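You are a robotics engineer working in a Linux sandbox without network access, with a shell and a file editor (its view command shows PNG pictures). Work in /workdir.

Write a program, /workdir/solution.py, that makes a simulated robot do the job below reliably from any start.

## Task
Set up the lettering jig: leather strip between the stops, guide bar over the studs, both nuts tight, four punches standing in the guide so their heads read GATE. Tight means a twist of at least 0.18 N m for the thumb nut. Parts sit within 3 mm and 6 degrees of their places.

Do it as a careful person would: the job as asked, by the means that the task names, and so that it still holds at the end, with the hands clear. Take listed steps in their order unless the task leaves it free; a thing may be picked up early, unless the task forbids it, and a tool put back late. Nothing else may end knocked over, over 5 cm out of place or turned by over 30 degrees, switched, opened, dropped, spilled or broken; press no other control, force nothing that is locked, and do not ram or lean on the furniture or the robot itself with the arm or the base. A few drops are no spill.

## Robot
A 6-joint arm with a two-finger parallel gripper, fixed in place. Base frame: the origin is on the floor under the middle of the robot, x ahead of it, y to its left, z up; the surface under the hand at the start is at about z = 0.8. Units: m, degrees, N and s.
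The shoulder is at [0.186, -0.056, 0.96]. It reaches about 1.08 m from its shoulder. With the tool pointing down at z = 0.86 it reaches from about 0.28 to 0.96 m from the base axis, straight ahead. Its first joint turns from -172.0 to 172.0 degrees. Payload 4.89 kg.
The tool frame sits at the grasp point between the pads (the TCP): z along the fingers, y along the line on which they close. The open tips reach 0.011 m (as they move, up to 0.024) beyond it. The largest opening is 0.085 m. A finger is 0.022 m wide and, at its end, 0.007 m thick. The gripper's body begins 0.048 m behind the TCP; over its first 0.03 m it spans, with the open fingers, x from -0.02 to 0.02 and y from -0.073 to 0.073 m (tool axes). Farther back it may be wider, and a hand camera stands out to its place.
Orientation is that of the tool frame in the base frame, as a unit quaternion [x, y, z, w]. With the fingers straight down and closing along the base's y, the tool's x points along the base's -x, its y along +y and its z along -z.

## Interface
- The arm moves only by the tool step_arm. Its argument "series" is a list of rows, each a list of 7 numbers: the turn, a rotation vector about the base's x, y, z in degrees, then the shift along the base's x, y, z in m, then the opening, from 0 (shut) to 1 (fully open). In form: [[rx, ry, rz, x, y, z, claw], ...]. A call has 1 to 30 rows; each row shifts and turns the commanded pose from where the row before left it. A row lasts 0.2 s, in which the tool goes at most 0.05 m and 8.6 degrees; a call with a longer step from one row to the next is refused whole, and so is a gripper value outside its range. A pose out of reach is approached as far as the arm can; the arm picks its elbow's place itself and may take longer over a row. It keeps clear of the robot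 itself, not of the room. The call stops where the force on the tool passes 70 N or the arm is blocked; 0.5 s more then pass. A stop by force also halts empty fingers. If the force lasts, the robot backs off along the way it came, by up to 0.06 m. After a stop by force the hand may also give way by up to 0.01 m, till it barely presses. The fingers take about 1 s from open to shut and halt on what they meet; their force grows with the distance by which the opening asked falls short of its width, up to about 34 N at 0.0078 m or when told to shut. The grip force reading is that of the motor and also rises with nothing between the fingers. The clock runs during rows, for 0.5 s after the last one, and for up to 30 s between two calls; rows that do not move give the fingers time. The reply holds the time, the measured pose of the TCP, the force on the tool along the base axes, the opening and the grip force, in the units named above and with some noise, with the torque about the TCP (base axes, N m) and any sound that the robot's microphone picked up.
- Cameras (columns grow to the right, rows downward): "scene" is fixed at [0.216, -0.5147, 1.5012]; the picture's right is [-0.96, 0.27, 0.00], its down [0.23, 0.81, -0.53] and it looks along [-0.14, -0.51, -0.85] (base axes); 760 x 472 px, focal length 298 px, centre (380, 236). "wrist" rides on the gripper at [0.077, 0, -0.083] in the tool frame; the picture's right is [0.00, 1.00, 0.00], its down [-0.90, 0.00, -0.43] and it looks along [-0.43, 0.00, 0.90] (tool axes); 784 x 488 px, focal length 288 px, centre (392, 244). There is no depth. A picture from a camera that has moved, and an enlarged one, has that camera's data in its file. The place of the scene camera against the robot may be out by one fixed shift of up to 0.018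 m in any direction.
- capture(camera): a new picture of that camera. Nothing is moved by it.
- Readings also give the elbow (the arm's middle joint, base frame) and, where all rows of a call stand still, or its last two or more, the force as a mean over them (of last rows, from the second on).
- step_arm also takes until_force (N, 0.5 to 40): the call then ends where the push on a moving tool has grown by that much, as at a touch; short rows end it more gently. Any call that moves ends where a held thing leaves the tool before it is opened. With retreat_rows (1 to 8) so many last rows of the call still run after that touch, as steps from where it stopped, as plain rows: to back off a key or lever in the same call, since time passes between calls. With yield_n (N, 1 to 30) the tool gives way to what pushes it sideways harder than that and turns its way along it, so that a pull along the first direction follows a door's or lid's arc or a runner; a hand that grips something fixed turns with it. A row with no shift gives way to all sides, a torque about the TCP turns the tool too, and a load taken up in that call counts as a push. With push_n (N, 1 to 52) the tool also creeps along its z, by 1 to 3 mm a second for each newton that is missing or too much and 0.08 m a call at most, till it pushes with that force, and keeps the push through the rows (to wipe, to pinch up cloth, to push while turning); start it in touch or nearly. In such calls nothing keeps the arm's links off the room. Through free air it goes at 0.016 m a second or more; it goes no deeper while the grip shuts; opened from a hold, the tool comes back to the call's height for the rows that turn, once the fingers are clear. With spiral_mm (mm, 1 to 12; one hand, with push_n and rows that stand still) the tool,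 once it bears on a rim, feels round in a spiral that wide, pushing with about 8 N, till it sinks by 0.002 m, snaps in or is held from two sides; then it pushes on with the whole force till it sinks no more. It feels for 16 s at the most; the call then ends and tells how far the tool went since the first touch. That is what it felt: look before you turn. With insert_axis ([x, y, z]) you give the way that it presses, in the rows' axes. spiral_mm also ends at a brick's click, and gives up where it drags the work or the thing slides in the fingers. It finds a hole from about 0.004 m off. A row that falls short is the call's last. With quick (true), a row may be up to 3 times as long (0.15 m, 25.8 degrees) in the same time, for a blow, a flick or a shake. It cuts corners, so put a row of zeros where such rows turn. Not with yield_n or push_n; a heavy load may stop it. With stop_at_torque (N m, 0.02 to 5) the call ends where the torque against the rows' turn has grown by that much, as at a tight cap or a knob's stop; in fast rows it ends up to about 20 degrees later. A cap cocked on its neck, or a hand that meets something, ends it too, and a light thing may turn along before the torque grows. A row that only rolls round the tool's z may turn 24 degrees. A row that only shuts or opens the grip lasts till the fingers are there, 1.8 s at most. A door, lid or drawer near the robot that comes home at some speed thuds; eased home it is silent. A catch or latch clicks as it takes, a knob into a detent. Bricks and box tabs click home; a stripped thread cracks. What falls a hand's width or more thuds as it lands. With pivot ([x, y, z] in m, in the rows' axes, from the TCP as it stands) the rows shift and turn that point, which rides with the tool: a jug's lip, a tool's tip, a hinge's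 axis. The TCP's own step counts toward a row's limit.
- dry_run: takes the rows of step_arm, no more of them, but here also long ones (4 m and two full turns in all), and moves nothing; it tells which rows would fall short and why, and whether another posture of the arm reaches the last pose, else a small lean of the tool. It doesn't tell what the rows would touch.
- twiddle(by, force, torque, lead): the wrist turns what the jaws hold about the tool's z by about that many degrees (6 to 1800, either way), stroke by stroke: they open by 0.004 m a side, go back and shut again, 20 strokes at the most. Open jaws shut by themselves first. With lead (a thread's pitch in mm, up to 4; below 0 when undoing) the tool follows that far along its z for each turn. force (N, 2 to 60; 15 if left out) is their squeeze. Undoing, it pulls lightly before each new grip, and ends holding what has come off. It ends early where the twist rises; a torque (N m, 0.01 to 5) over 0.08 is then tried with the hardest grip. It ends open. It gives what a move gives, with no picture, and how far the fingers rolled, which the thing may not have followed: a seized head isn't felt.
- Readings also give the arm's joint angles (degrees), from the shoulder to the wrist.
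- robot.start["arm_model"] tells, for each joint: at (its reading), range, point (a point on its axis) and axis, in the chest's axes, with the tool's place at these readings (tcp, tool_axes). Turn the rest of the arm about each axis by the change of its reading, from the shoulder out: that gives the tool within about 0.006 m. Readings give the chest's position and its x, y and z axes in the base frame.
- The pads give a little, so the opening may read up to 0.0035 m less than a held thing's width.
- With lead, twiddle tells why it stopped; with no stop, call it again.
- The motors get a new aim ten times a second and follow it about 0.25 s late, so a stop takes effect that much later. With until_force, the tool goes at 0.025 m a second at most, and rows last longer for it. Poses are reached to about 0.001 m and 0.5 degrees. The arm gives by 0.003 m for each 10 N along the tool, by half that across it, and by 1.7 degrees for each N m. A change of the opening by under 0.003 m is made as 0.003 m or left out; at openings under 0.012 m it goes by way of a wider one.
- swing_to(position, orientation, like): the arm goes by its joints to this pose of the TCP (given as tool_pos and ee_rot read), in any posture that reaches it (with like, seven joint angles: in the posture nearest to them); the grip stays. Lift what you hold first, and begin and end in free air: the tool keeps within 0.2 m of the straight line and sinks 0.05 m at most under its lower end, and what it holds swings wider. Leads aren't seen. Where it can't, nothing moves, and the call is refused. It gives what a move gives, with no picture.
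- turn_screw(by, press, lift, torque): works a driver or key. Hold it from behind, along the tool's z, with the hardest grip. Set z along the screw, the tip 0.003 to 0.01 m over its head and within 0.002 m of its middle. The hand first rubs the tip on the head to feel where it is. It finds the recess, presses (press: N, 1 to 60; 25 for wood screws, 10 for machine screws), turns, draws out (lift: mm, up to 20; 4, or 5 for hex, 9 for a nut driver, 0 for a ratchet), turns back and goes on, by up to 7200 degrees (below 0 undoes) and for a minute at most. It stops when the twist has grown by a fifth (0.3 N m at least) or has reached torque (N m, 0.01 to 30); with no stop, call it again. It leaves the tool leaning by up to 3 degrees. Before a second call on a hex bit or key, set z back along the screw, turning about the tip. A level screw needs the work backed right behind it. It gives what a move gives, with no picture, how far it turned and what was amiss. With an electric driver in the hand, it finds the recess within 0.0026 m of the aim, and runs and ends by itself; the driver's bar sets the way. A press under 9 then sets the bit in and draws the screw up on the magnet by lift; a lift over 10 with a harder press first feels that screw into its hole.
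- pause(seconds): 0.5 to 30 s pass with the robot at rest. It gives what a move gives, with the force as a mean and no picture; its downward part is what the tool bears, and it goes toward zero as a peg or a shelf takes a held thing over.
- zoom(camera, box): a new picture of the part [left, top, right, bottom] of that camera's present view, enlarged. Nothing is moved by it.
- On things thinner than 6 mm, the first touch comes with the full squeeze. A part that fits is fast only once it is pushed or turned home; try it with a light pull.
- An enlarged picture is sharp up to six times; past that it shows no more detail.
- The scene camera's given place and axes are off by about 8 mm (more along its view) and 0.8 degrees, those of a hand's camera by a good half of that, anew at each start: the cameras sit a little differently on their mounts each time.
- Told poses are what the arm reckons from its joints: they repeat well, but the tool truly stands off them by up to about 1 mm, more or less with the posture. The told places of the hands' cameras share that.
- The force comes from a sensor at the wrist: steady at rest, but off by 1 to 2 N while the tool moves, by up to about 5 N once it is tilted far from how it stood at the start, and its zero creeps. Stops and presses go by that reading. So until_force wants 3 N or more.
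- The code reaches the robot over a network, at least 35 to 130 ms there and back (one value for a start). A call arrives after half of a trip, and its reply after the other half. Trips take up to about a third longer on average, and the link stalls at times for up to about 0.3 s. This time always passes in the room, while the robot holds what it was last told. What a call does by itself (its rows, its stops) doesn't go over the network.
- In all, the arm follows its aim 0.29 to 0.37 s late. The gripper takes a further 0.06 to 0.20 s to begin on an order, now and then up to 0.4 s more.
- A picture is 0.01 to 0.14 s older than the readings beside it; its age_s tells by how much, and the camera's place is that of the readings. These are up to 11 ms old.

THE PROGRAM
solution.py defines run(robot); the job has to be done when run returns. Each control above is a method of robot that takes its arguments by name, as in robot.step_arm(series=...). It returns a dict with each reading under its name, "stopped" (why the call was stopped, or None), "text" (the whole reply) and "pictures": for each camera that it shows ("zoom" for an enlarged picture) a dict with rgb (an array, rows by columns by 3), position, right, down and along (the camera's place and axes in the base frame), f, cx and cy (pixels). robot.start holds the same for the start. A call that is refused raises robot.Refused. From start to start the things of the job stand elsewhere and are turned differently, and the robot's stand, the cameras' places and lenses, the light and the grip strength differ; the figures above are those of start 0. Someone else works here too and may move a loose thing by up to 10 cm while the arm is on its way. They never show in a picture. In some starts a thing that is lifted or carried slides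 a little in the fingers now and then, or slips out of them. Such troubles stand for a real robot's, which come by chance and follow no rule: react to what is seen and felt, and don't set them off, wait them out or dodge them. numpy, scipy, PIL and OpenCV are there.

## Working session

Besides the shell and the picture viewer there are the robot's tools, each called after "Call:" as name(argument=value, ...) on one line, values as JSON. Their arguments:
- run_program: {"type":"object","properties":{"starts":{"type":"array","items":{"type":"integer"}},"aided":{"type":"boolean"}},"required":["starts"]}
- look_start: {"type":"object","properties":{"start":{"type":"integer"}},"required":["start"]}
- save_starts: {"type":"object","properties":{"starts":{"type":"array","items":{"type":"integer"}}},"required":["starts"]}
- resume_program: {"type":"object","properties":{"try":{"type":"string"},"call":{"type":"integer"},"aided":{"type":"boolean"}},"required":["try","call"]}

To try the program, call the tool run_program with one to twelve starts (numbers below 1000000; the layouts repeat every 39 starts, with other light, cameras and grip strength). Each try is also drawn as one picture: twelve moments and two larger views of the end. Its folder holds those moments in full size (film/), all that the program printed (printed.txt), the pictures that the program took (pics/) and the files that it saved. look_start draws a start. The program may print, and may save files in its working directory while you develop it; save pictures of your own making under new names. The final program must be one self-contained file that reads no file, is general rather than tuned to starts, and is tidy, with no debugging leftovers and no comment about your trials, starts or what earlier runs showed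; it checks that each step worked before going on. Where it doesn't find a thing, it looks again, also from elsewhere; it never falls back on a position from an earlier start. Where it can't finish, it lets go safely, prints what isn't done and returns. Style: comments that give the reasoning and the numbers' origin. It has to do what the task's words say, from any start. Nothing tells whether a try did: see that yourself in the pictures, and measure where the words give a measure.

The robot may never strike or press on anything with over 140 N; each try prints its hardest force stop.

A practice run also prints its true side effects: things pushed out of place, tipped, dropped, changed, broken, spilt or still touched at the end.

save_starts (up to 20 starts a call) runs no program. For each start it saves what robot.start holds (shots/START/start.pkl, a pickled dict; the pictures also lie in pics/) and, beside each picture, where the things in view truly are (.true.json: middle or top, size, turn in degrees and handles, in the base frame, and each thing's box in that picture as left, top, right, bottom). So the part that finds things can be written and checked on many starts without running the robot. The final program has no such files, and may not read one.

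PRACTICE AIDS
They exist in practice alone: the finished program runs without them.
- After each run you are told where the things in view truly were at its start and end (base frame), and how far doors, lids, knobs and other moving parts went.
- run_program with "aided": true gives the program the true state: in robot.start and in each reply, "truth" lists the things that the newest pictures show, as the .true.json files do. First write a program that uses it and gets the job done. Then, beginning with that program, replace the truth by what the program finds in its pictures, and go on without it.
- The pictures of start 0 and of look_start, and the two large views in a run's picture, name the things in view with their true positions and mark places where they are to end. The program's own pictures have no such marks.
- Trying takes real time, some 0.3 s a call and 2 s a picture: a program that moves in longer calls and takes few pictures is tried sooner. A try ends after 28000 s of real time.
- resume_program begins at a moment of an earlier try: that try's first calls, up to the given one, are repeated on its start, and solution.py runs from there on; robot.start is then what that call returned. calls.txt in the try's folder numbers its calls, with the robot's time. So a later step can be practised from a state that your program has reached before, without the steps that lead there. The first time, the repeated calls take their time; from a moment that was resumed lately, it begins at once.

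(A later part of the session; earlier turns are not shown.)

```bash
cd /workdir && cat src/d_hand.py src/e_bench.py
```

```text
# ---------------------------------------------------------------- the hand

MAX_OPENING = 0.085
# The arm's build, from robot.start["arm_model"]: where its first axis meets the shoulder's
# level, how far the wrist stands to the side of that, upper arm plus forearm, the link
# between the two first wrist joints, and the way from there to the TCP.
SHOULDER = np.array([0.06, 0.0, 0.96])
SIDEWAYS, ARM, WRIST_LINK, TOOL = 0.134, 0.817, 0.1, 0.242
SPARE_REACH = 0.008             # keeps the elbow bent by some 16 degrees
FIRST_LIMIT = 107               # further round, dry_run has the arm meet the robot's body


class Trouble(Exception):
    """A step did not work; the message says what was seen or felt."""


class Slip(Trouble):
    """The load has left the fingers."""


class OutOfReach(Trouble):
    """The arm has stopped short of where it was sent."""


Posture = namedtuple("Posture", "first last spare wrist")


def posture(T):
    """The first and the last joint's angle at tool pose T, the reach to spare, and the
    places of the three wrist joints.

    The last joint reads 0 with the camera towards the robot; its range ends at 175.
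    """
    wrist = carry(T, [0, 0, -TOOL]) - SHOULDER
    first = bearing(wrist) - np.degrees(np.arcsin(min(SIDEWAYS / np.hypot(*wrist[:2]), 1)))
    side = heading(first + 90)
    link = unit(np.cross(T[:3, 2], side))
    last = np.degrees(np.arctan2(link @ T[:3, 1], -link @ T[:3, 0]))
    joints = np.cumsum([wrist, -WRIST_LINK * link, -SIDEWAYS * side], 0)
    return Posture(first, last, ARM - np.linalg.norm(joints[2]), joints + SHOULDER)


def is_easy(p):
    return abs(p.first) < FIRST_LIMIT + 2 and abs(p.last) < 165 and p.spare > SPARE_REACH


def yaw_for(point, last=0.0):
    """The yaw of the downward tool over this point at which the last joint reads `last`."""
    return posture(downward(point, 0)).first + 180 - last


def reachable(T, pivot):
    """Pose T, leant about the pivot until the wrist is near enough and not too far round."""
    outward = bearing(pivot - SHOULDER)
    for _ in range(19):
        p = posture(T)
        if p.spare < SPARE_REACH:
            T = about(pivot, turn(*(2 * heading(outward - 90)))) @ T
        elif abs(p.first) > FIRST_LIMIT:
            T = about(pivot, turn(*(2 * np.sign(p.first) * heading(outward)))) @ T
        else:
            break
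    return T


def tip_reach(opening):
    """How far the fingertips stand beyond the TCP: they swing on 57 mm links."""
    return np.sqrt(0.0571 ** 2 - (opening / 2 - 0.0049) ** 2) - 0.0321


def finger_boxes(opening):
    """The fingers and their links in the tool frame, a little generously."""
    w, tip = opening / 2 / MM, tip_reach(opening) / MM
    boxes = []
    for s in (1, -1):
        boxes += [box((-12, s * (w - 0.6), tip + 0.6), (12, s * (w + 8.5), tip - 39)),
                  box((-15, s * (w + 4), tip - 16), (15, s * (w + 15), tip - 45)),
                  box((-20, s * (w + 1), tip - 35), (20, s * (w + 30), tip - 70))]
    return boxes


# The gripper's body and the camera.
HOUSING = [box((-38, -65, -48), (38, 65, -100)), box((52, -25, -68), (104, 25, -120))]


def hand_boxes(opening):
    return finger_boxes(opening) + HOUSING


class Hand:
    """The arm, its gripper and its camera."""

    def __init__(self, robot):
        self.robot = robot
        self.note(robot.start)
        self.aim = self.pose                # the commanded pose
        self.grip = 1.0                     # the commanded opening, 0 to 1
        self.mount = np.eye(4)              # the camera's error on its mount
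        self.wide = View(robot.start["pictures"]["wrist"])
        self.camera = inv(self.pose) @ self.wide.told

    def note(self, reply):
        self.pose = pose(reply["tool_pos"], Rotation.from_quat(reply["ee_rot"]).as_matrix())
        self.opening = reply["grip_width"]
        self.stopped = reply["stopped"] or ""

    def step(self, rows, **options):
        reply = self.robot.step_arm(series=[[*map(float, r), self.grip] for r in rows], **options)
        self.note(reply)
        short = "out of reach" in reply["text"]
        if self.stopped or short or "push_n" in options:
            self.aim = self.pose
        if "held thing left" in self.stopped:
            raise Slip("a part slipped out of the fingers")
        if short:
            raise OutOfReach("the arm cannot get there")

    def way_to(self, goal, stride):
        """Poses along the straight way. The tool leans straight over too, and rolls in the
        direction that the last joint's range allows."""
        start, end = posture(self.aim), posture(goal)
        lean = swing(self.aim[:3, 2], goal[:3, 2])
        roll = end.last - start.last - wrap(end.first - start.first)
        roll += wrap(yaw_of(inv(turn(*lean) @ self.aim) @ goal) - roll)
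        way = goal[:3, 3] - self.aim[:3, 3]
        # A row may turn by 8.6 degrees.
        n = np.ceil(max(np.linalg.norm(way) / stride, np.linalg.norm([roll, *lean]) / 8.4, 1))
        return [pose(way * share) @ about(self.aim[:3, 3], turn(*(lean * share)))
                @ self.aim @ turn(rz=roll * share) for share in np.arange(1, n + 1) / n]

    def follow(self, way, **options):
        """Goes through the poses, one a row; gives whether it got there without a stop."""
        rows = [[*turn_between(a, b), *(b - a)[:3, 3]] for a, b in zip([self.aim] + way, way)]
        for k in range(0, len(rows), 30):
            self.step(rows[k:k + 30], **options)
            if self.stopped:
                return False
        self.aim = way[-1]
        return True

    def fly(self, way):
        """A way through free air; the still row at its end lets the arm catch up."""
        if not self.follow(way + way[-1:]):
            raise Trouble(f"the arm was stopped ({self.stopped})")

    def move(self, goal, stride=0.035):
        self.fly(self.way_to(goal, stride))

    def feel(self, goal, force=4.0, stride=0.005):
        """A slow move that ends at a touch; gives whether there was one."""
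        return not self.follow(self.way_to(goal, stride), until_force=force)

    def sink(self, goal, short=0.0025):
        """Feels its way down; gives whether it came within `short` of the goal's height.
        The force reading wavers, so a touch counts only if it is felt again."""
        for _ in range(2):
            if self.pose[2, 3] > goal[2, 3] + 0.007 and self.feel(shift(z=0.006) @ goal):
                continue
            self.settle(shift(z=0.006) @ goal, 0.7)
            if not self.feel(goal, stride=0.002) or self.pose[2, 3] < goal[2, 3] + short:
                return True
        return False

    def touch_down(self, goal):
        """Feels its way down; gives whether it was stopped twice at the same height."""
        height = np.inf
        while self.feel(goal, stride=0.002):
            if height - self.pose[2, 3] < 0.0015:
                return True
            height = self.pose[2, 3]
        return False

    def wipe(self, strokes, force):
        """Makes these level strokes, pressing on what is under the fingers."""
        for stroke in strokes:
            if not self.follow(self.way_to(pose(stroke) @ self.aim, 0.003), push_n=force):
                raise Trouble(f"the arm was stopped ({self.stopped})")
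            self.aim = self.pose

    def settle(self, goal, within=0.5):
        """The joints stick and slip by up to a millimetre, differently at each move: so the
        rest of the way is asked for again until the tool stands `within` so many mm."""
        for _ in range(4):
            if apart(self.pose, goal) < within * MM and abs(turn_between(self.pose, goal)[2]) < 0.4:
                return
            self.aim = self.pose
            self.move(goal)

    def set_opening(self, opening):
        grip = float(np.clip(opening / MAX_OPENING, 0, 1))
        if grip != self.grip:
            self.grip = grip
            self.step([np.zeros(6)])

    def twiddle(self, by, torque, pitch):
        """Turns a nut; gives the twist that stopped it (0 if none did) and the degrees rolled."""
        reply = self.robot.twiddle(by=float(by), force=15, torque=torque, lead=pitch)
        self.note(reply)
        self.aim, self.grip = self.pose, min(self.opening / MAX_OPENING, 1.0)
        if "hold nothing" in self.stopped:
            raise Trouble("there is no nut between the fingers")
        short = re.search(r"at about ([\d.]+) N m", self.stopped)
        twist = float(short[1]) if short else torque * ("twist" in self.stopped)
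        return twist, abs(reply["fingers rolled"])

    def viewpoint(self, target, yaw, distance):
        """Tool pose from which the camera, on the side towards yaw, looks at the target."""
        in_tool = carry(self.camera, [0, 0, distance])
        return reachable(downward(target, yaw) @ pose(-in_tool), target)

    def look(self, points=None):
        """A wrist picture, enlarged as far as it still shows these points."""
        if points is None:
            picture = self.robot.capture(camera="wrist")["pictures"]["wrist"]
        else:
            self.wide.camera = self.pose @ self.camera @ self.mount
            size = self.wide.size
            pixels = np.clip(self.wide.project(points), 0, size)
            # Enlarging more than six times shows no more detail.
            share = np.clip((np.ptp(pixels, axis=0) / size).max(), 1 / 6, 0.99)
            corner = np.clip((pixels.min(0) + pixels.max(0) - share * size) / 2,
                             0, (1 - share) * size)
            frame = [float(v) for v in (*corner, *(corner + share * size))]
            picture = self.robot.zoom(camera="wrist", box=frame)["pictures"]["zoom"]
        return View(picture, self.mount, placed(self.pose, finger_boxes(self.opening)))


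# ---------------------------------------------------------------- finding things on the desk

RACK_BLOCK = block(18, 18, 15)  # the rack, 84 x 84 x 20, is four such, each round a punch's foot
PENCILS = DESK + 0.2            # the hand is over them at this height ...
HIGH_VIEW = 0.33                # ... and so when it looks at the desk from this far

# Maps: where the desk is bare, where nothing unknown can stand high, where the pencils and
# machines may stand, and how far it is from the desk's front edge.
Desk = namedtuple("Desk", "bare low tall depth")


class Bench:
    """What is known of the things on the desk, and the looking that keeps it true."""

    def __init__(self, robot):
        self.hand = Hand(robot)
        self.where = {}         # name: Seen
        self.fresh = set()      # names of those measured since anything may have moved them
        self.taken = set()      # names of those that have been in the fingers
        self.lost = {}          # name: the place where it was last seen or held
        self.rack = {}          # letter: the pose of its place in the rack
        self.yaws = {}          # name: the way in which its x last pointed
        self.middle = None      # where to begin a search
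        self.desk = None
        self.load = None        # the name of the part in the fingers ...
        self.held = None        # ... and its pose in the tool frame

    # -- room to move in

    def carried(self, tool):
        return Seen(SHAPES[self.load], tool @ self.held)

    def obstacles(self, *but):
        return ([RACK_BLOCK._replace(pose=T) for T in self.rack.values()]
                + [b for name, seen in self.where.items()
                   if name not in but and name != self.load for b in bulk(seen)])

    def raised(self, T):
        """Tool pose T, lifted until the hand clears all parts by 12 mm."""
        level = max([DESK + (RACK_FLOOR + PUNCH[2]) * MM]
                    + [corners([b])[:, 2].max() for b in self.obstacles()]) + 0.012
        for _ in range(3):
            T = shift(z=max(level - lowest(placed(T, hand_boxes(self.hand.opening))), 0)) @ T
            T = reachable(T, carry(T, [0, 0, 0.04]))
        return T

    def among_tall(self, T):
        """The share of the hand that might meet the tall things at tool pose T."""
        points = filled(placed(T, hand_boxes(self.hand.opening)), 0.03)
        return np.mean(self.desk.tall[cells_of(points)] & (points[:, 2] < PENCILS))

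    def rise(self):
        hand = self.hand
        goal = self.raised(hand.aim)
        climb, leans = goal[2, 3] - hand.aim[2, 3], tilt_of(inv(hand.aim) @ goal) > 0.5
        if leans and climb > 0.002:     # clear of the part before it leans
            with suppress(OutOfReach):
                hand.move(shift(z=min(climb, 0.02)) @ hand.aim)
        if leans or climb > 0.002:
            hand.move(goal)

    def travel(self, goal):
        """Takes the empty hand to the goal or, if that lies low, to the clear level over it.
        Near the tall things it goes over them, and comes down by feel."""
        hand, goal = self.hand, self.raised(goal)
        self.rise()
        if self.desk and any(map(self.among_tall, hand.way_to(goal, 0.03))):
            for T in hand.aim, goal:
                climb = max(PENCILS - lowest(placed(T, hand_boxes(hand.opening))), 0)
                hand.move(self.raised(shift(z=climb) @ T))
            if hand.feel(goal):
                hand.move(shift(z=0.02) @ hand.aim)
                raise OutOfReach("something tall is in the hand's way")
        hand.move(goal)

    def ferry(self, goal):
        """Takes the load to just over the goal. It goes slowly and no higher than it has to,
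        so that it comes to no harm and stays near if it falls."""
        hand = self.hand
        # Unknown things between the parts are flat; the highest is the strip's 10 mm rest.
        # The load may slide down by 10 mm in the fingers, and still has to clear them.
        ground = widened(relief(self.obstacles(), DESK + 0.01), 3) + 0.016
        # Where the hand now is, nothing tall can be.
        ground[self.desk.tall & (beside(placed(hand.aim, hand_boxes(MAX_OPENING))) > 0.01)] = PENCILS
        body = filled(hand_boxes(hand.opening) + bulk(self.carried(np.eye(4))), 0.008)
        way = [hand.aim] + hand.way_to(goal, 0.014)
        levels = []
        for T in way:
            points = carry(T, body)
            levels.append(T[2, 3] + (ground[cells_of(points)] - points[:, 2]).max())
        # The arm cuts corners: it is up a row early, and climbs by 15 mm a row at the most.
        rows = np.arange(len(way))
        levels = (levels - 0.015 * np.maximum(np.abs(rows - rows[:, None]) - 1, 0)).max(1)
        way = [reachable(shift(z=level - T[2, 3]) @ T, T[:3, 3]) for T, level in zip(way, levels)]
        hand.fly(hand.way_to(way[0], 0.012) + way)

    # -- looking

    def look(self, points, *subjects):
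        """A picture of the points; all known things but its subjects may be in the way."""
        blockers = self.obstacles(*subjects)
        if self.load and self.load not in subjects:
            blockers += bulk(self.carried(self.hand.pose))
        return self.hand.look(points).behind(blockers)

    def face(self, target, yaw, distance, aside=0.0):
        """Turns the camera on the target. If the arm stops short, the view from there has to do."""
        self.rise()
        self.hand.set_opening(MAX_OPENING)
        with suppress(OutOfReach):
            self.travel(self.hand.viewpoint(target, yaw, distance) @ shift(y=aside))

    def look_round(self, name, points, target, distance, yaws):
        """Pictures of the points from several sides, the nearest side first."""
        views = []
        ends = [abs(wrap(yaw - yaw_of(self.hand.aim))) for yaw in (yaws[0], yaws[-1])]
        for yaw in yaws if ends[0] < ends[1] else yaws[::-1]:
            self.face(target, yaw, distance)
            views.append(self.look(points, name))
        return views

    def outlooks(self, centre):
        """Goes to one place after another from which to see the desk around `centre`."""
        outward = unit((centre - SHOULDER) * [1, 1, 0])
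        left = np.cross([0, 0, 1], outward)
        for out, side in ((0.05, 0), (-0.1, 0.17), (-0.1, -0.17), (0.1, 0.15), (0.1, -0.15)):
            target = np.array([*(centre + out * outward + side * left)[:2], DESK])
            target += outward * max(0.58 - np.linalg.norm((target - SHOULDER)[:2]), 0)
            self.face(target, yaw_for(target), 0.44)
            yield self.hand.look(), target

    def twins(self, name):
        """The other known parts that look like this one."""
        return [seen for other, seen in self.where.items()
                if other != name and seen.shape is SHAPES[name]]

    def remember(self, name, seen):
        if name in ("jig", "bar"):      # alike from both ends: their x is kept the same way round
            seen = Seen(seen.shape, aligned(seen.pose, self.yaws.get(name, 0), 180))
            self.yaws[name] = yaw_of(seen.pose)
        if name in WORD and name not in self.taken and tilt_of(seen.pose) < 3:
            self.note_rack(name, seen.pose)
        self.where[name] = seen

    def note_rack(self, letter, T):
        """A punch that the hand has not touched shows where the rack now is."""
        before = self.rack.setdefault(letter, T)
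        if apart(before, T) > 0.008 or abs(turn_between(before, T)[2]) > 12:
            motion = flat((*T[:2, 3], before[2, 3]), yaw_of(T)) @ inv(before)
            self.rack = {other: motion @ place for other, place in self.rack.items()}
            for other in set(self.rack) - self.taken:
                self.where[other] = Seen(A_PUNCH, self.rack[other])
                self.fresh.discard(other)

    def identify(self, name, view, seen):
        """Notes a part that has been measured; gives whether it is the one asked for.
        A standing punch goes by its letter."""
        if seen is None:
            return False
        found = name
        if seen.shape is A_PUNCH and upright(seen):
            found, T = read_letter(view, seen.pose)
            seen = Seen(A_PUNCH, T)
        if found:
            self.remember(found, seen)
        return found == name

    def spot(self, name, view, centre, radius=0.35):
        """Looks for an upright part in a wide view, and makes sure in enlarged ones."""
        shape = SHAPES[name]
        cell = 0.002 if shape.radius > 0.04 else 0.0012
        found = [Seen(shape, T) for score, T in
                 guesses(view, shape, centre, radius, cell, shape.levels, count=30)
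                 if score > 0.52 and 0.3 < apart(T, pose(SHOULDER)) < 1.05
                 and all(apart(T, twin.pose) > 0.014 for twin in self.twins(name))]
        for guess in found[:6]:
            close = self.look(corners(bulk(guess), 0.015), name)
            if self.identify(name, close, measure([close], guess, 0.008)):
                return True
        return False

    def rummage(self, name, place):
        """Looks from three sides for a part that lies anyhow within 0.1 m of the place."""
        shape, centre = SHAPES[name], np.array([*place[:2], DESK + 0.015])
        rim = [centre + (0.11 + shape.radius / 2) * heading(a) for a in range(0, 360, 30)]
        views = self.look_round(name, np.array(rim), centre, HIGH_VIEW,
                                [yaw_for(centre, last) for last in (-100, 0, 100)])
        twins = [b for twin in self.twins(name) for b in bulk(twin)]
        fits = [measure_fallen(views, shape, T)
                for T in Scatter(views, shape).find(centre, 0.1, self.obstacles(name), twins)]
        found = []
        for _, seen in sorted(filter(None, fits), key=lambda fit: -fit[0]):
            if all(np.linalg.norm(middle_of(seen) - middle_of(other)) > 0.01 for other in found):
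                found.append(seen)
        return found[:3]

    def sightings(self, name):
        """Looks further and further afield, and gives what might be the part."""
        if name == "jig" and "bar" in self.where and self.where["bar"].pose[2, 3] > DESK + 0.015:
            bar = self.locate("bar").pose       # it hides much of the jig, but shows where that is
            yield Seen(A_JIG, flat((*bar[:2, 3], DESK), yaw_of(bar)))
        place = self.lost.get(name, self.middle)
        if name in self.lost:
            yield from self.rummage(name, place)
        for view, target in self.outlooks(place):
            if self.spot(name, view, (place + target) / 2):
                yield self.where[name]
        for way in [np.zeros(3)] + [heading(a) for a in range(0, 360, 60)]:
            yield from self.rummage(name, place + 0.16 * way)

    def inspect(self, name):
        """Measures a part from near by; gives whether it was about where last seen."""
        near = self.where[name]
        shape, points = near.shape, corners(bulk(near), 0.018)
        if upright(near):
            distance = 0.16 + 0.6 * shape.radius
            yaw = yaw_for(top_of(near))
            if shape.radius > 0.04:     # a long part shows best between the fingers
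                yaw = yaw_of(aligned(near.pose, yaw, 180))
            views = self.look_round(name, points, top_of(near), distance, [yaw - 30, yaw + 30])
            seen = measure(views, near)
        else:
            target = middle_of(near)
            views = self.look_round(name, points, target, HIGH_VIEW,
                                    [yaw_for(target, last) for last in (-100, 0, 100)])
            _, seen = measure_fallen(views, shape, near.pose) or (0, None)
        return any(self.identify(name, view, seen) for view in views)

    def search(self, name):
        if name in self.where:
            self.lost[name] = middle_of(self.where.pop(name))
        for guess in self.sightings(name):
            self.where[name] = guess
            if self.inspect(name):
                self.survey()       # much may have changed since the last
                return
            del self.where[name]
        raise Trouble(f"the {name} is nowhere to be seen")

    def locate(self, name):
        """A fresh measure of a part, wherever it now is."""
        before = self.where.get(name)
        if before is None or not (name in self.fresh or self.inspect(name)):
            self.search(name)
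        self.fresh.add(name)
        if name == "jig" and before and apart(before.pose, self.where[name].pose) > 0.005:
            for other in set(self.where) - self.fresh:      # what lay on it has gone along
                on_jig = inv(before.pose) @ self.where[other].pose
                if (np.abs(on_jig[:2, 3]) < np.array(PLATE[:2]) * MM).all():
                    self.where[other] = Seen(SHAPES[other], self.where[name].pose @ on_jig)
        return self.where[name]

    # -- getting to know the desk

    def find_bar(self):
        """The bar's blue shows from afar. Failing that, the reach is swept from above."""
        views = [View(picture) for picture in self.hand.robot.start["pictures"].values()]
        found = [guess for view in views for p in blue_spots(view)
                 for guess in guesses(view, A_BAR, p, 0.03, 0.002, [DESK])]
        # The blue machines at the back of the desk fit its outline by under 0.5.
        spots = [T[:3, 3] for score, T in sorted(found, key=lambda guess: -guess[0]) if score > 0.55]
        first = bearing(self.hand.pose[:3, 3])
        sweep = [heading(np.clip(first + a, -90, 110)) * 0.55 + [0, 0, DESK]
                 for a in (0, 35, -35, 70, -70, 105, -105, 140, -140)]
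        for centre in spots[:2] + sweep:
            view, _ = next(self.outlooks(centre))
            if any(self.spot("bar", view, p, 0.03) for p in blue_spots(view)):
                self.middle = self.where["bar"].pose[:3, 3]
                return
        raise Trouble("the guide bar is nowhere to be seen")

    def calibrate(self):
        """The camera sits up to some 8 mm off its told place. Views of the bar from all
        round agree only with the true one."""
        for _ in range(3):
            views, singles = [], []
            for last, distance, side in ((0, 0.30, 0.09), (120, 0.22, 0), (-40, 0.22, -0.06),
                                         (-120, 0.22, 0)):
                bar = self.where["bar"]
                target = top_of(bar)
                self.face(target, yaw_for(target, last), distance, side)
                views.append(self.look(corners(bulk(bar), 0.025), "bar"))
                singles.append(measure(views[-1:], bar, 0.025))
                if singles[-1] is None:
                    any(self.spot("bar", view, target) for view, _ in self.outlooks(target))
                    break
            else:
                mount, T, error = fit_mount(views, bar_edges, [s.pose for s in singles])
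                if error < 0.22:            # mm; a bar that stood still gives about 0.1
                    self.hand.mount = mount
                    self.remember("bar", Seen(A_BAR, T))
                    return
        raise Trouble("the hand's camera could not be calibrated")

    def survey(self):
        """Notes where the parts are and what is round them, so that the hand can keep clear."""
        views = []
        for view, target in itertools.islice(self.outlooks(self.middle), 3):
            views.append(view)
            for name in SHAPES:
                if name not in self.where:
                    self.spot(name, view, target)
        self.map_desk(views)

    def map_desk(self, views):
        from_parts = beside(self.obstacles())
        bare, overlooked = bare_desk(views, (from_parts > 0.015) & (from_parts < 0.035))
        if not bare.any():
            raise Trouble("no bare desk is to be seen")
        aisle = enclosed(bare | (np.linalg.norm(PLAN[..., :2], axis=2) < 0.1)) & ~enclosed(bare)
        low, depth = bare | aisle | (from_parts < 0.035), room_in(~aisle)
        # The pencils stand some 0.42 m from the edge.
        self.desk = Desk(bare, low, ~overlooked & (depth > 0.37), depth)
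```

```bash
cd /workdir && cat src/f_handle.py
```

```text
# ---------------------------------------------------------------- handling parts

# The grip in which an upright part fits between the stops, nuts and punches: its width between
# the pads, the fingertips' height over its underside, how far from its middle they may sit
# (all mm), and how far the hand may lean.
Grip = namedtuple("Grip", "width tips offsets lean", defaults=((0,), 0))
GRIPS = {A_STRIP: Grip(31, -0.5, (0, 12, -12, 25, -25)),
         A_BAR: Grip(30, 4, (0, 12, -12, 25, -25, 40, -40)),
         A_NUT: Grip(27, 4.5),
         A_PUNCH: Grip(14, 30, lean=25)}
# With its tips on the desk the hand can lean so far with the camera under it, and so far the
# other way: together the quarter turn that a toppled part needs.
TUMBLE_LEANS = (35, 55)
# How far (mm) the pads then reach past the part's middle towards the side that goes down:
# on a nut to 1 mm from that side, on a punch so that they hold it over its weight.
TUMBLE_REACHES = {(A_PUNCH, 1): 8, (A_NUT, 1): 9.7, (A_NUT, 2): 12}

# `part` is the part's pose; a working grasp is one in which it can go to its seat. The hand
# opens by `slack` more than the width, and has `room` to the nearest thing.
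Grasp = namedtuple("Grasp", "tool width part working slack room", defaults=(0.012, 0.0))


def tool_on(T, grip, along=0.0, lean=0.0):
    """The tool's pose on a part that rests in the frame T, leant about the line on which
    the pads close. The pads are 22 mm wide: the further they lean, the nearer to the
    middle comes their lower corner."""
    a = np.radians(lean)
    beyond = 11 * np.sign(a) * (np.cos(a) - np.cos(2 * a))
    return (T @ shift((along - beyond) * MM, 0, (grip.tips + 11 * abs(np.sin(a))) * MM)
            @ turn(ry=lean) @ turn(rx=180) @ shift(z=-tip_reach(grip.width * MM)))


def levelled(T):
    """A tilt that is within the error of measuring is none."""
    return flat(T[:3, 3], yaw_of(T)) if tilt_of(T) < 3 else T


def stance(seen):
    """The number of the rest that a part is nearest to, and the frame in which it has that rest.
    A punch that leans far counts as lying, for it may be head down."""
    shape, T = seen
    rest = min(round(tilt_of(T) / 90), len(shape.rests) - 1)
    if shape is A_PUNCH:
        rest = int(not upright(seen))
    spins = range(0, 360, shape.period or 3) if rest == 1 else [0]
    return rest, min((T @ turn(rz=spin) @ inv(shape.rests[rest]) for spin in spins), key=tilt_of)


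def working_grasps(seen):
    """The ways to take a part in its grip, each with a cost for its offset and lean."""
    grip, T, is_round = GRIPS[seen.shape], levelled(seen.pose), not seen.shape.period
    for spin, along, lean in itertools.product(
            range(0, 360, 15 if is_round else 180) if upright(seen) else (),
            grip.offsets, range(-grip.lean, grip.lean + 1, 5)):
        tool = tool_on(T @ turn(rz=spin), grip, along, lean)
        yield (0.1 * abs(along) + 0.15 * abs(lean) + 0.05 * (180 - tilt_of(tool)),
               Grasp(tool, grip.width * MM, T @ turn(rz=spin * is_round), True))


def pinches(seen):
    """The ways to take a part that lies anyhow, with pads that close along a level line.
    It costs where they bite little, sit far from its middle or stand askew to its faces."""
    body, normals, (_, resting) = solid(seen), normals_of(seen), stance(seen)
    yaws = {round(bearing(side * n), 1) for n in normals if abs(n[2]) < 0.9 for side in (1, -1)}
    for yaw, lean in itertools.product(yaws, range(-30, 31, 10)):
        frame = downward(middle_of(seen), yaw) @ turn(ry=lean)
        x, y, z = carry(inv(frame), body).T / MM
        askew = np.degrees(np.arccos(min(np.abs(normals @ frame[:3, 1]).max(), 1)))
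        awkward = 0.2 * askew + 0.05 * abs(lean) + 0.1 * (180 - tilt_of(inv(resting) @ frame))
        width, stride = np.ptp(y) * MM, max(np.ptp(x) / 14, 4)
        for along in np.arange(-7, 8) * stride if width < MAX_OPENING - 0.012 else ():
            # How deep the tips must go to get to the outermost points on both sides.
            depth = max(np.min(z + 0.5 * np.abs(x - along), initial=np.inf,
                               where=flank & (np.abs(x - along) < 7))
                        for flank in (y < y.min() + 0.7, y > y.max() - 0.7))
            for bite, risk in ((11, 0), (8, 2), (5, 5), (3, 10)) if depth < np.inf else ():
                tool = frame @ shift(along * MM, 0, (depth + bite) * MM - tip_reach(width))
                yield (risk + awkward + 0.2 * abs(along) + 100 * width,
                       Grasp(tool, width, seen.pose, False))


def squeezed(seen, across, width):
    """A part between pads that have closed to this width: as it lay, or with a face turned
    square to them. Gives that pose; None if it is not the part that they hold."""
    turns = sorted((swing(n * np.copysign(1, n @ across), across) for n in normals_of(seen)),
                   key=np.linalg.norm)[:2 if seen.shape.period else 1]
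    poses = [about(middle_of(seen), turn(*by)) @ seen.pose for by in [np.zeros(3)] + turns
             if np.linalg.norm(by) < 70]
    misses = np.abs([np.ptp(solid(Seen(seen.shape, T)) @ across) - width for T in poses])
    return poses[np.argmax(misses < misses.min() + MM)] if misses.min() < 0.003 else None


class Clearing:
    """Rates places on the desk for letting go of a part with the tool at `release` from the
    place and, if it is toppled, for turning it over there. A place is a level frame; the
    hand leans along its x."""

    HAND = filled(hand_boxes(0.04), 0.02)
    JOINT = filled([block(60, 60, -60, -65)], 0.02)     # the underside of a wrist joint

    def __init__(self, seen, release, obstacles, desk):
        heights = relief(obstacles, DESK - 0.012)
        self.ground, self.low = np.where(desk.tall, PENCILS, widened(heights, 3) + 0.008), desk.low
        rest, _ = stance(seen)
        self.tools = [tool_on(np.eye(4), Grip(27, 1), 0, lean)
                      for lean in (TUMBLE_LEANS[0], -TUMBLE_LEANS[1]) if rest]
        self.footprint = filled(placed(seen.shape.rests[rest], seen.shape.boxes), 0.02)
        bare = desk.bare & (heights < DESK)
        if release is None:     # it lies on the desk, and the map may show it
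            bare |= (beside(bulk(seen)) < 0.02) & (heights < DESK)
        else:
            self.tools.append(release)
        # The fingers want 4 cm beside the part. Within 9 cm of the edge it could fall off,
        # and from 21 cm back on, the hand comes near the machines and pencils.
        self.room = room_in(bare)
        self.costs = (0.04 / self.room.clip(MM, 0.04) + 2 * 0.09 / desk.depth.clip(MM, 0.09)
                      + 40 * (desk.depth - 0.21).clip(0)
                      + np.linalg.norm(PLAN - middle_of(seen), axis=2))

    def cost(self, place):
        cost = self.costs[cells_of(carry(place, self.footprint))].max()
        for tool in place @ self.tools:
            p = posture(tool)
            for points in carry(tool, self.HAND), (p.wrist[:, None] + self.JOINT).reshape(-1, 3):
                cells = cells_of(points)
                cost += 1 - self.low[cells].mean() + 20 * (points[:, 2] < self.ground[cells]).any()
            # With over half a metre to spare the arm is folded against the robot's stand.
            cost += 20 * (not is_easy(p) or p.spare > 0.5) + 0.1 * max(abs(p.first) - 102, 0)
            cost += 0.0005 * abs(p.last) + 0.005 * max(abs(p.last) - 120, 0)
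        return cost

    def best(self):
        spots, floors = PLAN[::4, ::4].reshape(-1, 3), self.costs[::4, ::4].ravel()
        best = np.inf, None
        for k in np.argsort(floors)[:400]:
            for yaw in range(0, 360, 15) if floors[k] < best[0] else ():
                place = flat(spots[k], yaw)
                best = min(best, (self.cost(place), place), key=lambda choice: choice[0])
        return best[1]


class Handler(Bench):
    """Takes parts up, stands them upright and puts them in their seats."""

    def __init__(self, robot):
        super().__init__(robot)
        self.bumps = []         # (a part's middle, a box where the fingertips met something by it)
        self.shunned = []       # boxes on the desk where something has gone wrong
        self.width = None       # of the load, between the pads

    def bumps_by(self, seen):
        return [b for at, b in self.bumps if np.linalg.norm(at - middle_of(seen)) < 0.008]

    def choose_grasp(self, name, seat=None):
        """The grasp with the most room for the hand, the least lean and an easy wrist;
        if it can be, one in which the part can go to its `seat`."""
        seen = self.where[name]
        near = [b for b in self.obstacles() if apart(b.pose, seen.pose) < 0.25]
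        near += self.bumps_by(seen)
        # Tips that reach a little too deep stop on the desk in good time.
        near.append(Box(np.eye(4), np.array([-2, -2, 0]), np.array([2, 2, DESK - 0.005])))
        choices = [(cost + 0.3 * (12 - slack) + 14 * (not working),
                    grasp._replace(working=working, slack=slack * MM))
                   for cost, grasp in (*working_grasps(seen), *pinches(seen))
                   for working in {grasp.working, False} for slack in (12, 7)]
        hands, best = {}, (np.inf, None)
        for cost, grasp in sorted(choices, key=lambda choice: choice[0]):
            if cost > best[0]:
                break
            postures = [posture(grasp.tool), posture(shift(z=0.02) @ grasp.tool)]
            if seat is not None and grasp.working:
                postures.append(posture(shift(z=0.03) @ seat @ inv(grasp.part) @ grasp.tool))
            if not all(map(is_easy, postures)):
                continue
            opening = round(grasp.width + grasp.slack, 3)
            if opening not in hands:
                hands[opening] = np.vstack([filled(finger_boxes(opening), 0.005),
                                            filled(HOUSING, 0.015)])
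            room = clearance(carry(grasp.tool, hands[opening]), near)
            crowded = (3 - room / MM).clip(0)
            wrist = max(abs(p.last) for p in postures)
            cost += (3 * crowded.max() + 0.1 * crowded.sum() + 20 * self.among_tall(grasp.tool)
                     + 0.02 * wrist + 0.1 * max(wrist - 90, 0))
            if cost < best[0]:
                best = cost, grasp._replace(room=room.min())
        if best[1] is None:
            raise Trouble(f"the {name} is out of reach")
        return best[1]

    def reach_down(self, name, tool, opening):
        hand = self.hand
        self.travel(tool)
        hand.set_opening(opening)
        if not hand.sink(tool):
            for pad in finger_boxes(opening)[::3]:      # it is under one of them
                tip = hand.pose @ shift(0, (pad.lo[1] + pad.hi[1]) / 2, pad.hi[2])
                column = block(10, 3, 0, -80)._replace(pose=flat(tip[:3, 3], yaw_of(tip)))
                self.bumps.append((middle_of(self.where[name]), column))
            raise Trouble("the fingers met something on the way down")

    def take(self, name, grasp):
        hand, seen = self.hand, Seen(SHAPES[name], grasp.part)
        self.fresh -= {name, "jig"}
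        self.reach_down(name, grasp.tool, grasp.width + grasp.slack)
        hand.set_opening(0)
        part = squeezed(seen, grasp.tool[:3, 1], hand.opening)
        if part is None:
            width = hand.opening
            hand.set_opening(grasp.width + grasp.slack)
            raise Trouble(f"the fingers closed to {width / MM:.0f} mm")
        # The pads draw the part to their middle.
        x, _, z = carry(inv(hand.pose), grasp.tool[:3, 3])
        self.load, self.width = name, hand.opening
        self.held = shift(x, 0, z) @ inv(grasp.tool) @ (grasp.part if grasp.working else part)
        self.taken.add(name)

    def let_go(self):
        hand = self.hand
        self.where[self.load], self.load = self.carried(hand.pose), None
        aslant = abs(hand.pose[2, 1]) > 0.1
        if aslant:      # the lower finger needs room to open ...
            tips = lowest(placed(hand.pose, finger_boxes(self.width + 0.009)[::3]))
            hand.move(shift(z=np.clip(DESK + MM - tips, 0, 0.004)) @ hand.aim)
        hand.set_opening(self.width + 0.009)
        if aslant:      # ... and is drawn out from under the part
            hand.move(hand.aim @ shift(z=-0.03), 0.005)
        self.rise()

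    def check_load(self):
        """Measures the load again, as it may have slid; gives the picture. The pads leave
        it free only to shift along them and to turn about the line between them."""
        hand = self.hand
        if hand.opening < self.width - 0.003:
            part = squeezed(self.carried(hand.pose), hand.pose[:3, 1], hand.opening)
            if part is None:
                raise Slip("a part slipped out of the fingers")
            self.width, self.held = hand.opening, inv(hand.pose) @ part
        seen = self.carried(hand.pose)
        view = hand.look(corners(bulk(seen), 0.025))
        views = [view.behind(self.obstacles())]
        freedom = (np.array([(0.5, 3, 0.5), (3, 0.5, 2)]) @ np.abs(self.held[:3, :3])).ravel()
        pads = carry(hand.pose, [0, 0, tip_reach(hand.opening) - 0.01])
        best = refine(views, seen.shape.body, seen.pose, freedom)
        for enough, sways in ((0.8, (0, -6, 6, -14, 14)), (0.68, range(-80, 81, 10))):
            for sway, x, z in itertools.product(sways if best.support < enough else (),
                                                (0, -5, 5), (0, 4, 9)):
                slid = about(pads, turn(*(sway * hand.pose[:3, 1]))) @ seen.pose
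                slid = pose(hand.pose[:3, :3] @ [x * MM, 0, z * MM]) @ slid
                fit = refine(views, seen.shape.body, slid, freedom)
                if fit.support > best.support + 0.03:
                    best = fit
        if best.support > 0.66:
            self.held = inv(hand.pose) @ best.pose
        return view

    # -- setting parts down and standing them up

    def clearing(self, name, seen, release=None):
        return Clearing(seen, release, self.obstacles(name) + self.shunned, self.desk)

    def set_down(self, seat):
        """Puts the load on the desk, in this pose."""
        self.ferry(seat @ inv(self.held))
        self.check_load()
        self.hand.move(shift(z=0.025) @ self.grounded(seat @ inv(self.held)), 0.01)
        self.let_down()

    def foot(self, tool):
        """How high the load's or the fingertips' lowest point is at this tool pose."""
        return lowest(bulk(self.carried(tool)) + placed(tool, finger_boxes(self.width)[::3]))

    def grounded(self, tool, lean=60):
        """The tool pose with the load or the fingertips on the desk, righted to this `lean` and
        until the housing is 12 mm clear. The load's weight mends what tilt that leaves."""
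        while lowest(placed(tool, HOUSING)) < self.foot(tool) + 0.012 or tilt_of(tool) < 180 - lean:
            back = 2 * unit(swing(tool[:3, 2], [0, 0, -1]))
            tool = about(middle_of(self.carried(tool)), turn(*back)) @ tool
        return shift(z=DESK - self.foot(tool)) @ tool

    def let_down(self):
        """Puts the load on whatever is under it; lets go only once that bears it."""
        hand = self.hand
        goal = shift(z=DESK - self.foot(hand.aim)) @ hand.aim
        if not hand.touch_down(shift(z=-0.012) @ goal):
            # In a weak grip the desk pushes the load up unfelt; the picture tells if it has.
            self.held = inv(hand.pose) @ goal @ self.held
            self.check_load()
            if self.foot(hand.pose) < DESK - 0.006:
                raise Trouble("the desk is not felt where it should be")
        self.let_go()

    def park(self):
        """Puts the load down in the open, in the rest that it is nearest to."""
        seen = self.carried(self.hand.pose)
        _, frame = stance(seen)
        # A bar on its side falls flat from 31 degrees on, so there is no need to lean far.
        release = shift(z=-DESK) @ self.grounded(inv(frame) @ self.hand.pose, 48)
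        release = turn(rz=180 * (release[0, 0] < 0)) @ release
        self.set_down(self.clearing(self.load, seen, release).best() @ release @ self.held)

    def find_head(self, letter):
        """Looks at both ends of a lying punch; its head is the one with the white label."""
        T, ends = self.where[letter].pose, []
        for end in (T, T @ A_PUNCH.flip):
            head, out = carry(end, A_PUNCH.top), bearing(end[:3, 2])
            self.face(head + 0.03 * heading(out), out, 0.2)
            view = self.hand.look(head + corners([block(12, 12, 12, -12)]))
            if read_letter(view, end)[0]:
                ends.append((np.median(view.colours(carry(end, A_PUNCH.face))), len(ends), end))
        if not ends:
            raise Trouble("neither end of a fallen punch shows a letter")
        self.where[letter] = Seen(A_PUNCH, max(ends)[2])

    def tumble(self, name, parked):
        """Turns a toppled part a quarter turn towards upright, if it lies flat on the desk,
        where it was `parked` or about as well in the open; gives whether it did."""
        shape = SHAPES[name]
        rest, frame = stance(self.where[name])
        if rest == 0 or tilt_of(frame) > 8 or frame[2, 3] > DESK + 0.003:
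            return False
        clearing = self.clearing(name, self.where[name])
        place = min((flat((*frame[:2, 3], DESK), yaw_of(frame) + turned)
                     for turned in range(0, 360, 180 if rest == 1 else 15)), key=clearing.cost)
        if not parked and clearing.cost(place) > clearing.cost(clearing.best()) + 0.4:
            return False
        if shape is A_PUNCH:
            self.find_head(name)
        # The hand first leans towards the end that comes up, which is made the frame's x.
        back = int(rest == 1 and self.where[name].pose[:3, 2] @ place[:3, 0] < 0)
        frame, lean = place @ turn(rz=180 * back), TUMBLE_LEANS[back]
        width = GRIPS[shape].width * MM
        across, up, _ = 11 * heading(lean)      # from the middle of a tip to its corners
        tool = (frame @ shift((across - TUMBLE_REACHES[shape, rest]) * MM, 0, (up + 1) * MM)
                @ turn(ry=lean) @ downward((0, 0, tip_reach(width)), 180 * back))
        self.take(name, Grasp(tool, width, frame @ shape.rests[rest], False))
        self.set_down(frame @ shape.rests[rest - 1])
        return True

    def drag(self, name, grasp):
        """Draws the strip into the open under the shut fingertips, if it lies on the desk too
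        close beside something for even the best grasp; gives whether it did."""
        hand, seen = self.hand, self.where[name]
        hemmed = grasp.room < -MM or self.bumps_by(seen)
        if not (hemmed and seen.shape is A_STRIP
                and tilt_of(seen.pose) < 45 and lowest(bulk(seen)) < DESK + 0.003):
            return False
        spot, T = top_of(seen), flat((*seen.pose[:2, 3], DESK), yaw_of(seen.pose))
        room, body = self.clearing(name, seen).room, filled(bulk(seen), 0.008)
        near = self.obstacles(name)

        def cost(way):
            passed = np.vstack([body + share * way for share in np.linspace(0.2, 1, 5)])
            end = cells_of(spot + way)
            return (0.2 * np.linalg.norm(way) - min(room[end], 0.06) - min(self.desk.depth[end], 0.09)
                    - 10 * min(clearance(passed, near).min(), 0)
                    - 0.1 * unit(way) @ seen.pose[:3, 2])       # away from what it leans on

        way = min((length * heading(a) for length in np.arange(0.03, 0.15, 0.02)
                   for a in yaw_of(T) + np.arange(0, 360, 10)), key=cost)
        tool = reachable(downward(spot, yaw_of(grasp.tool)) @ shift(z=-tip_reach(0)), spot)
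        self.fresh -= {name, "jig"}
        self.travel(tool)
        hand.set_opening(0)
        if not hand.feel(shift(z=DESK - 0.004 - spot[2]) @ tool):
            raise Trouble(f"the {name} is not felt where it should be")
        # Friction holds a leaning strip against a pull sideways; rubbed lengthwise, it sinks flat.
        rub = 0.012 * T[:3, 0]
        hand.wipe([rub, -2 * rub, 2 * rub, -rub] * (tilt_of(seen.pose) > 8) + [way], 4)
        self.rise()
        self.where[name] = Seen(A_STRIP, pose(way) @ T)
        return True

    def fetch(self, name, seat=None):
        """Gets a part into the fingers in a working grasp. One that is toppled, or hemmed
        in, is first moved into the open and stood upright."""
        put = None
        for _ in range(7):
            middle = middle_of(self.locate(name))
            if not self.tumble(name, put is not None and np.linalg.norm(middle - put) < 0.01):
                grasp = self.choose_grasp(name, seat)
                if self.drag(name, grasp):
                    continue
                self.take(name, grasp)
                if grasp.working:
                    return
                self.park()
            put = middle_of(self.where[name])
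        raise Trouble(f"the {name} does not stay upright")

    # -- seating parts

    def tool_for(self, seat):
        """The tool pose that has the load in this seat."""
        shape = SHAPES[self.load]
        if shape is not A_PUNCH:
            turned = yaw_for(seat[:3, 3]) + yaw_of(turn(rx=180) @ self.held)
            seat = aligned(seat, turned, shape.period)
        return seat @ inv(self.held)

    def gap(self, seat):
        return (self.hand.pose @ self.held)[2, 3] - seat[2, 3]

    def insert(self, base, place, entry):
        """Lowers the load to `place` in the base's frame and lets go; the last `entry` of
        the way is guided by stops, studs or a socket."""
        hand = self.hand
        for _ in range(3):
            seat = self.where[base].pose @ place
            self.ferry(self.tool_for(seat))
            if hand.feel(shift(z=entry + 0.005) @ self.tool_for(seat)):
                hand.move(shift(z=0.008) @ hand.aim)
            # Load and base in one close picture: the camera's errors cancel.
            view = self.check_load()
            view = view.behind(self.obstacles(base) + bulk(self.carried(hand.pose)))
            shape, T = self.where[base]
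            fit = refine([view], shape.edges, T, (0, 0, 0.2, 0.5, 0.5, 0), (1.2, 0.7, 0.5))
            if fit.support < 0.4:       # little of it shows past the load
                raise Trouble(f"the {base} is no longer where it was")
            self.where[base] = Seen(shape, fit.pose)
            seat = fit.pose @ place
            goal = self.tool_for(seat)
            if not hand.feel(shift(z=entry + 0.003) @ goal):
                hand.settle(hand.aim)
                if self.lower(goal, seat, entry):
                    self.let_go()
                    return
        raise Trouble("it does not go into its place")

    def lower(self, goal, seat, entry):
        """Gives whether the load went home. One that only rubs goes on under a firmer push.
        Where it bears on a rim, or on the shoulder under a stud's thread, the hand feels
        round for the way in."""
        hand = self.hand
        hand.feel(shift(z=-0.003) @ goal, 5, 0.002)
        if self.gap(seat) > 0.004:
            hand.feel(shift(z=-0.003 - self.gap(seat)) @ hand.aim, 10, 0.002)
        if self.gap(seat) > 0.004 and entry > 0.008:
            hand.step([np.zeros(6)] * 5, push_n=8, spiral_mm=2.5, insert_axis=[0, 0, -1])
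        return self.gap(seat) < 0.004
```

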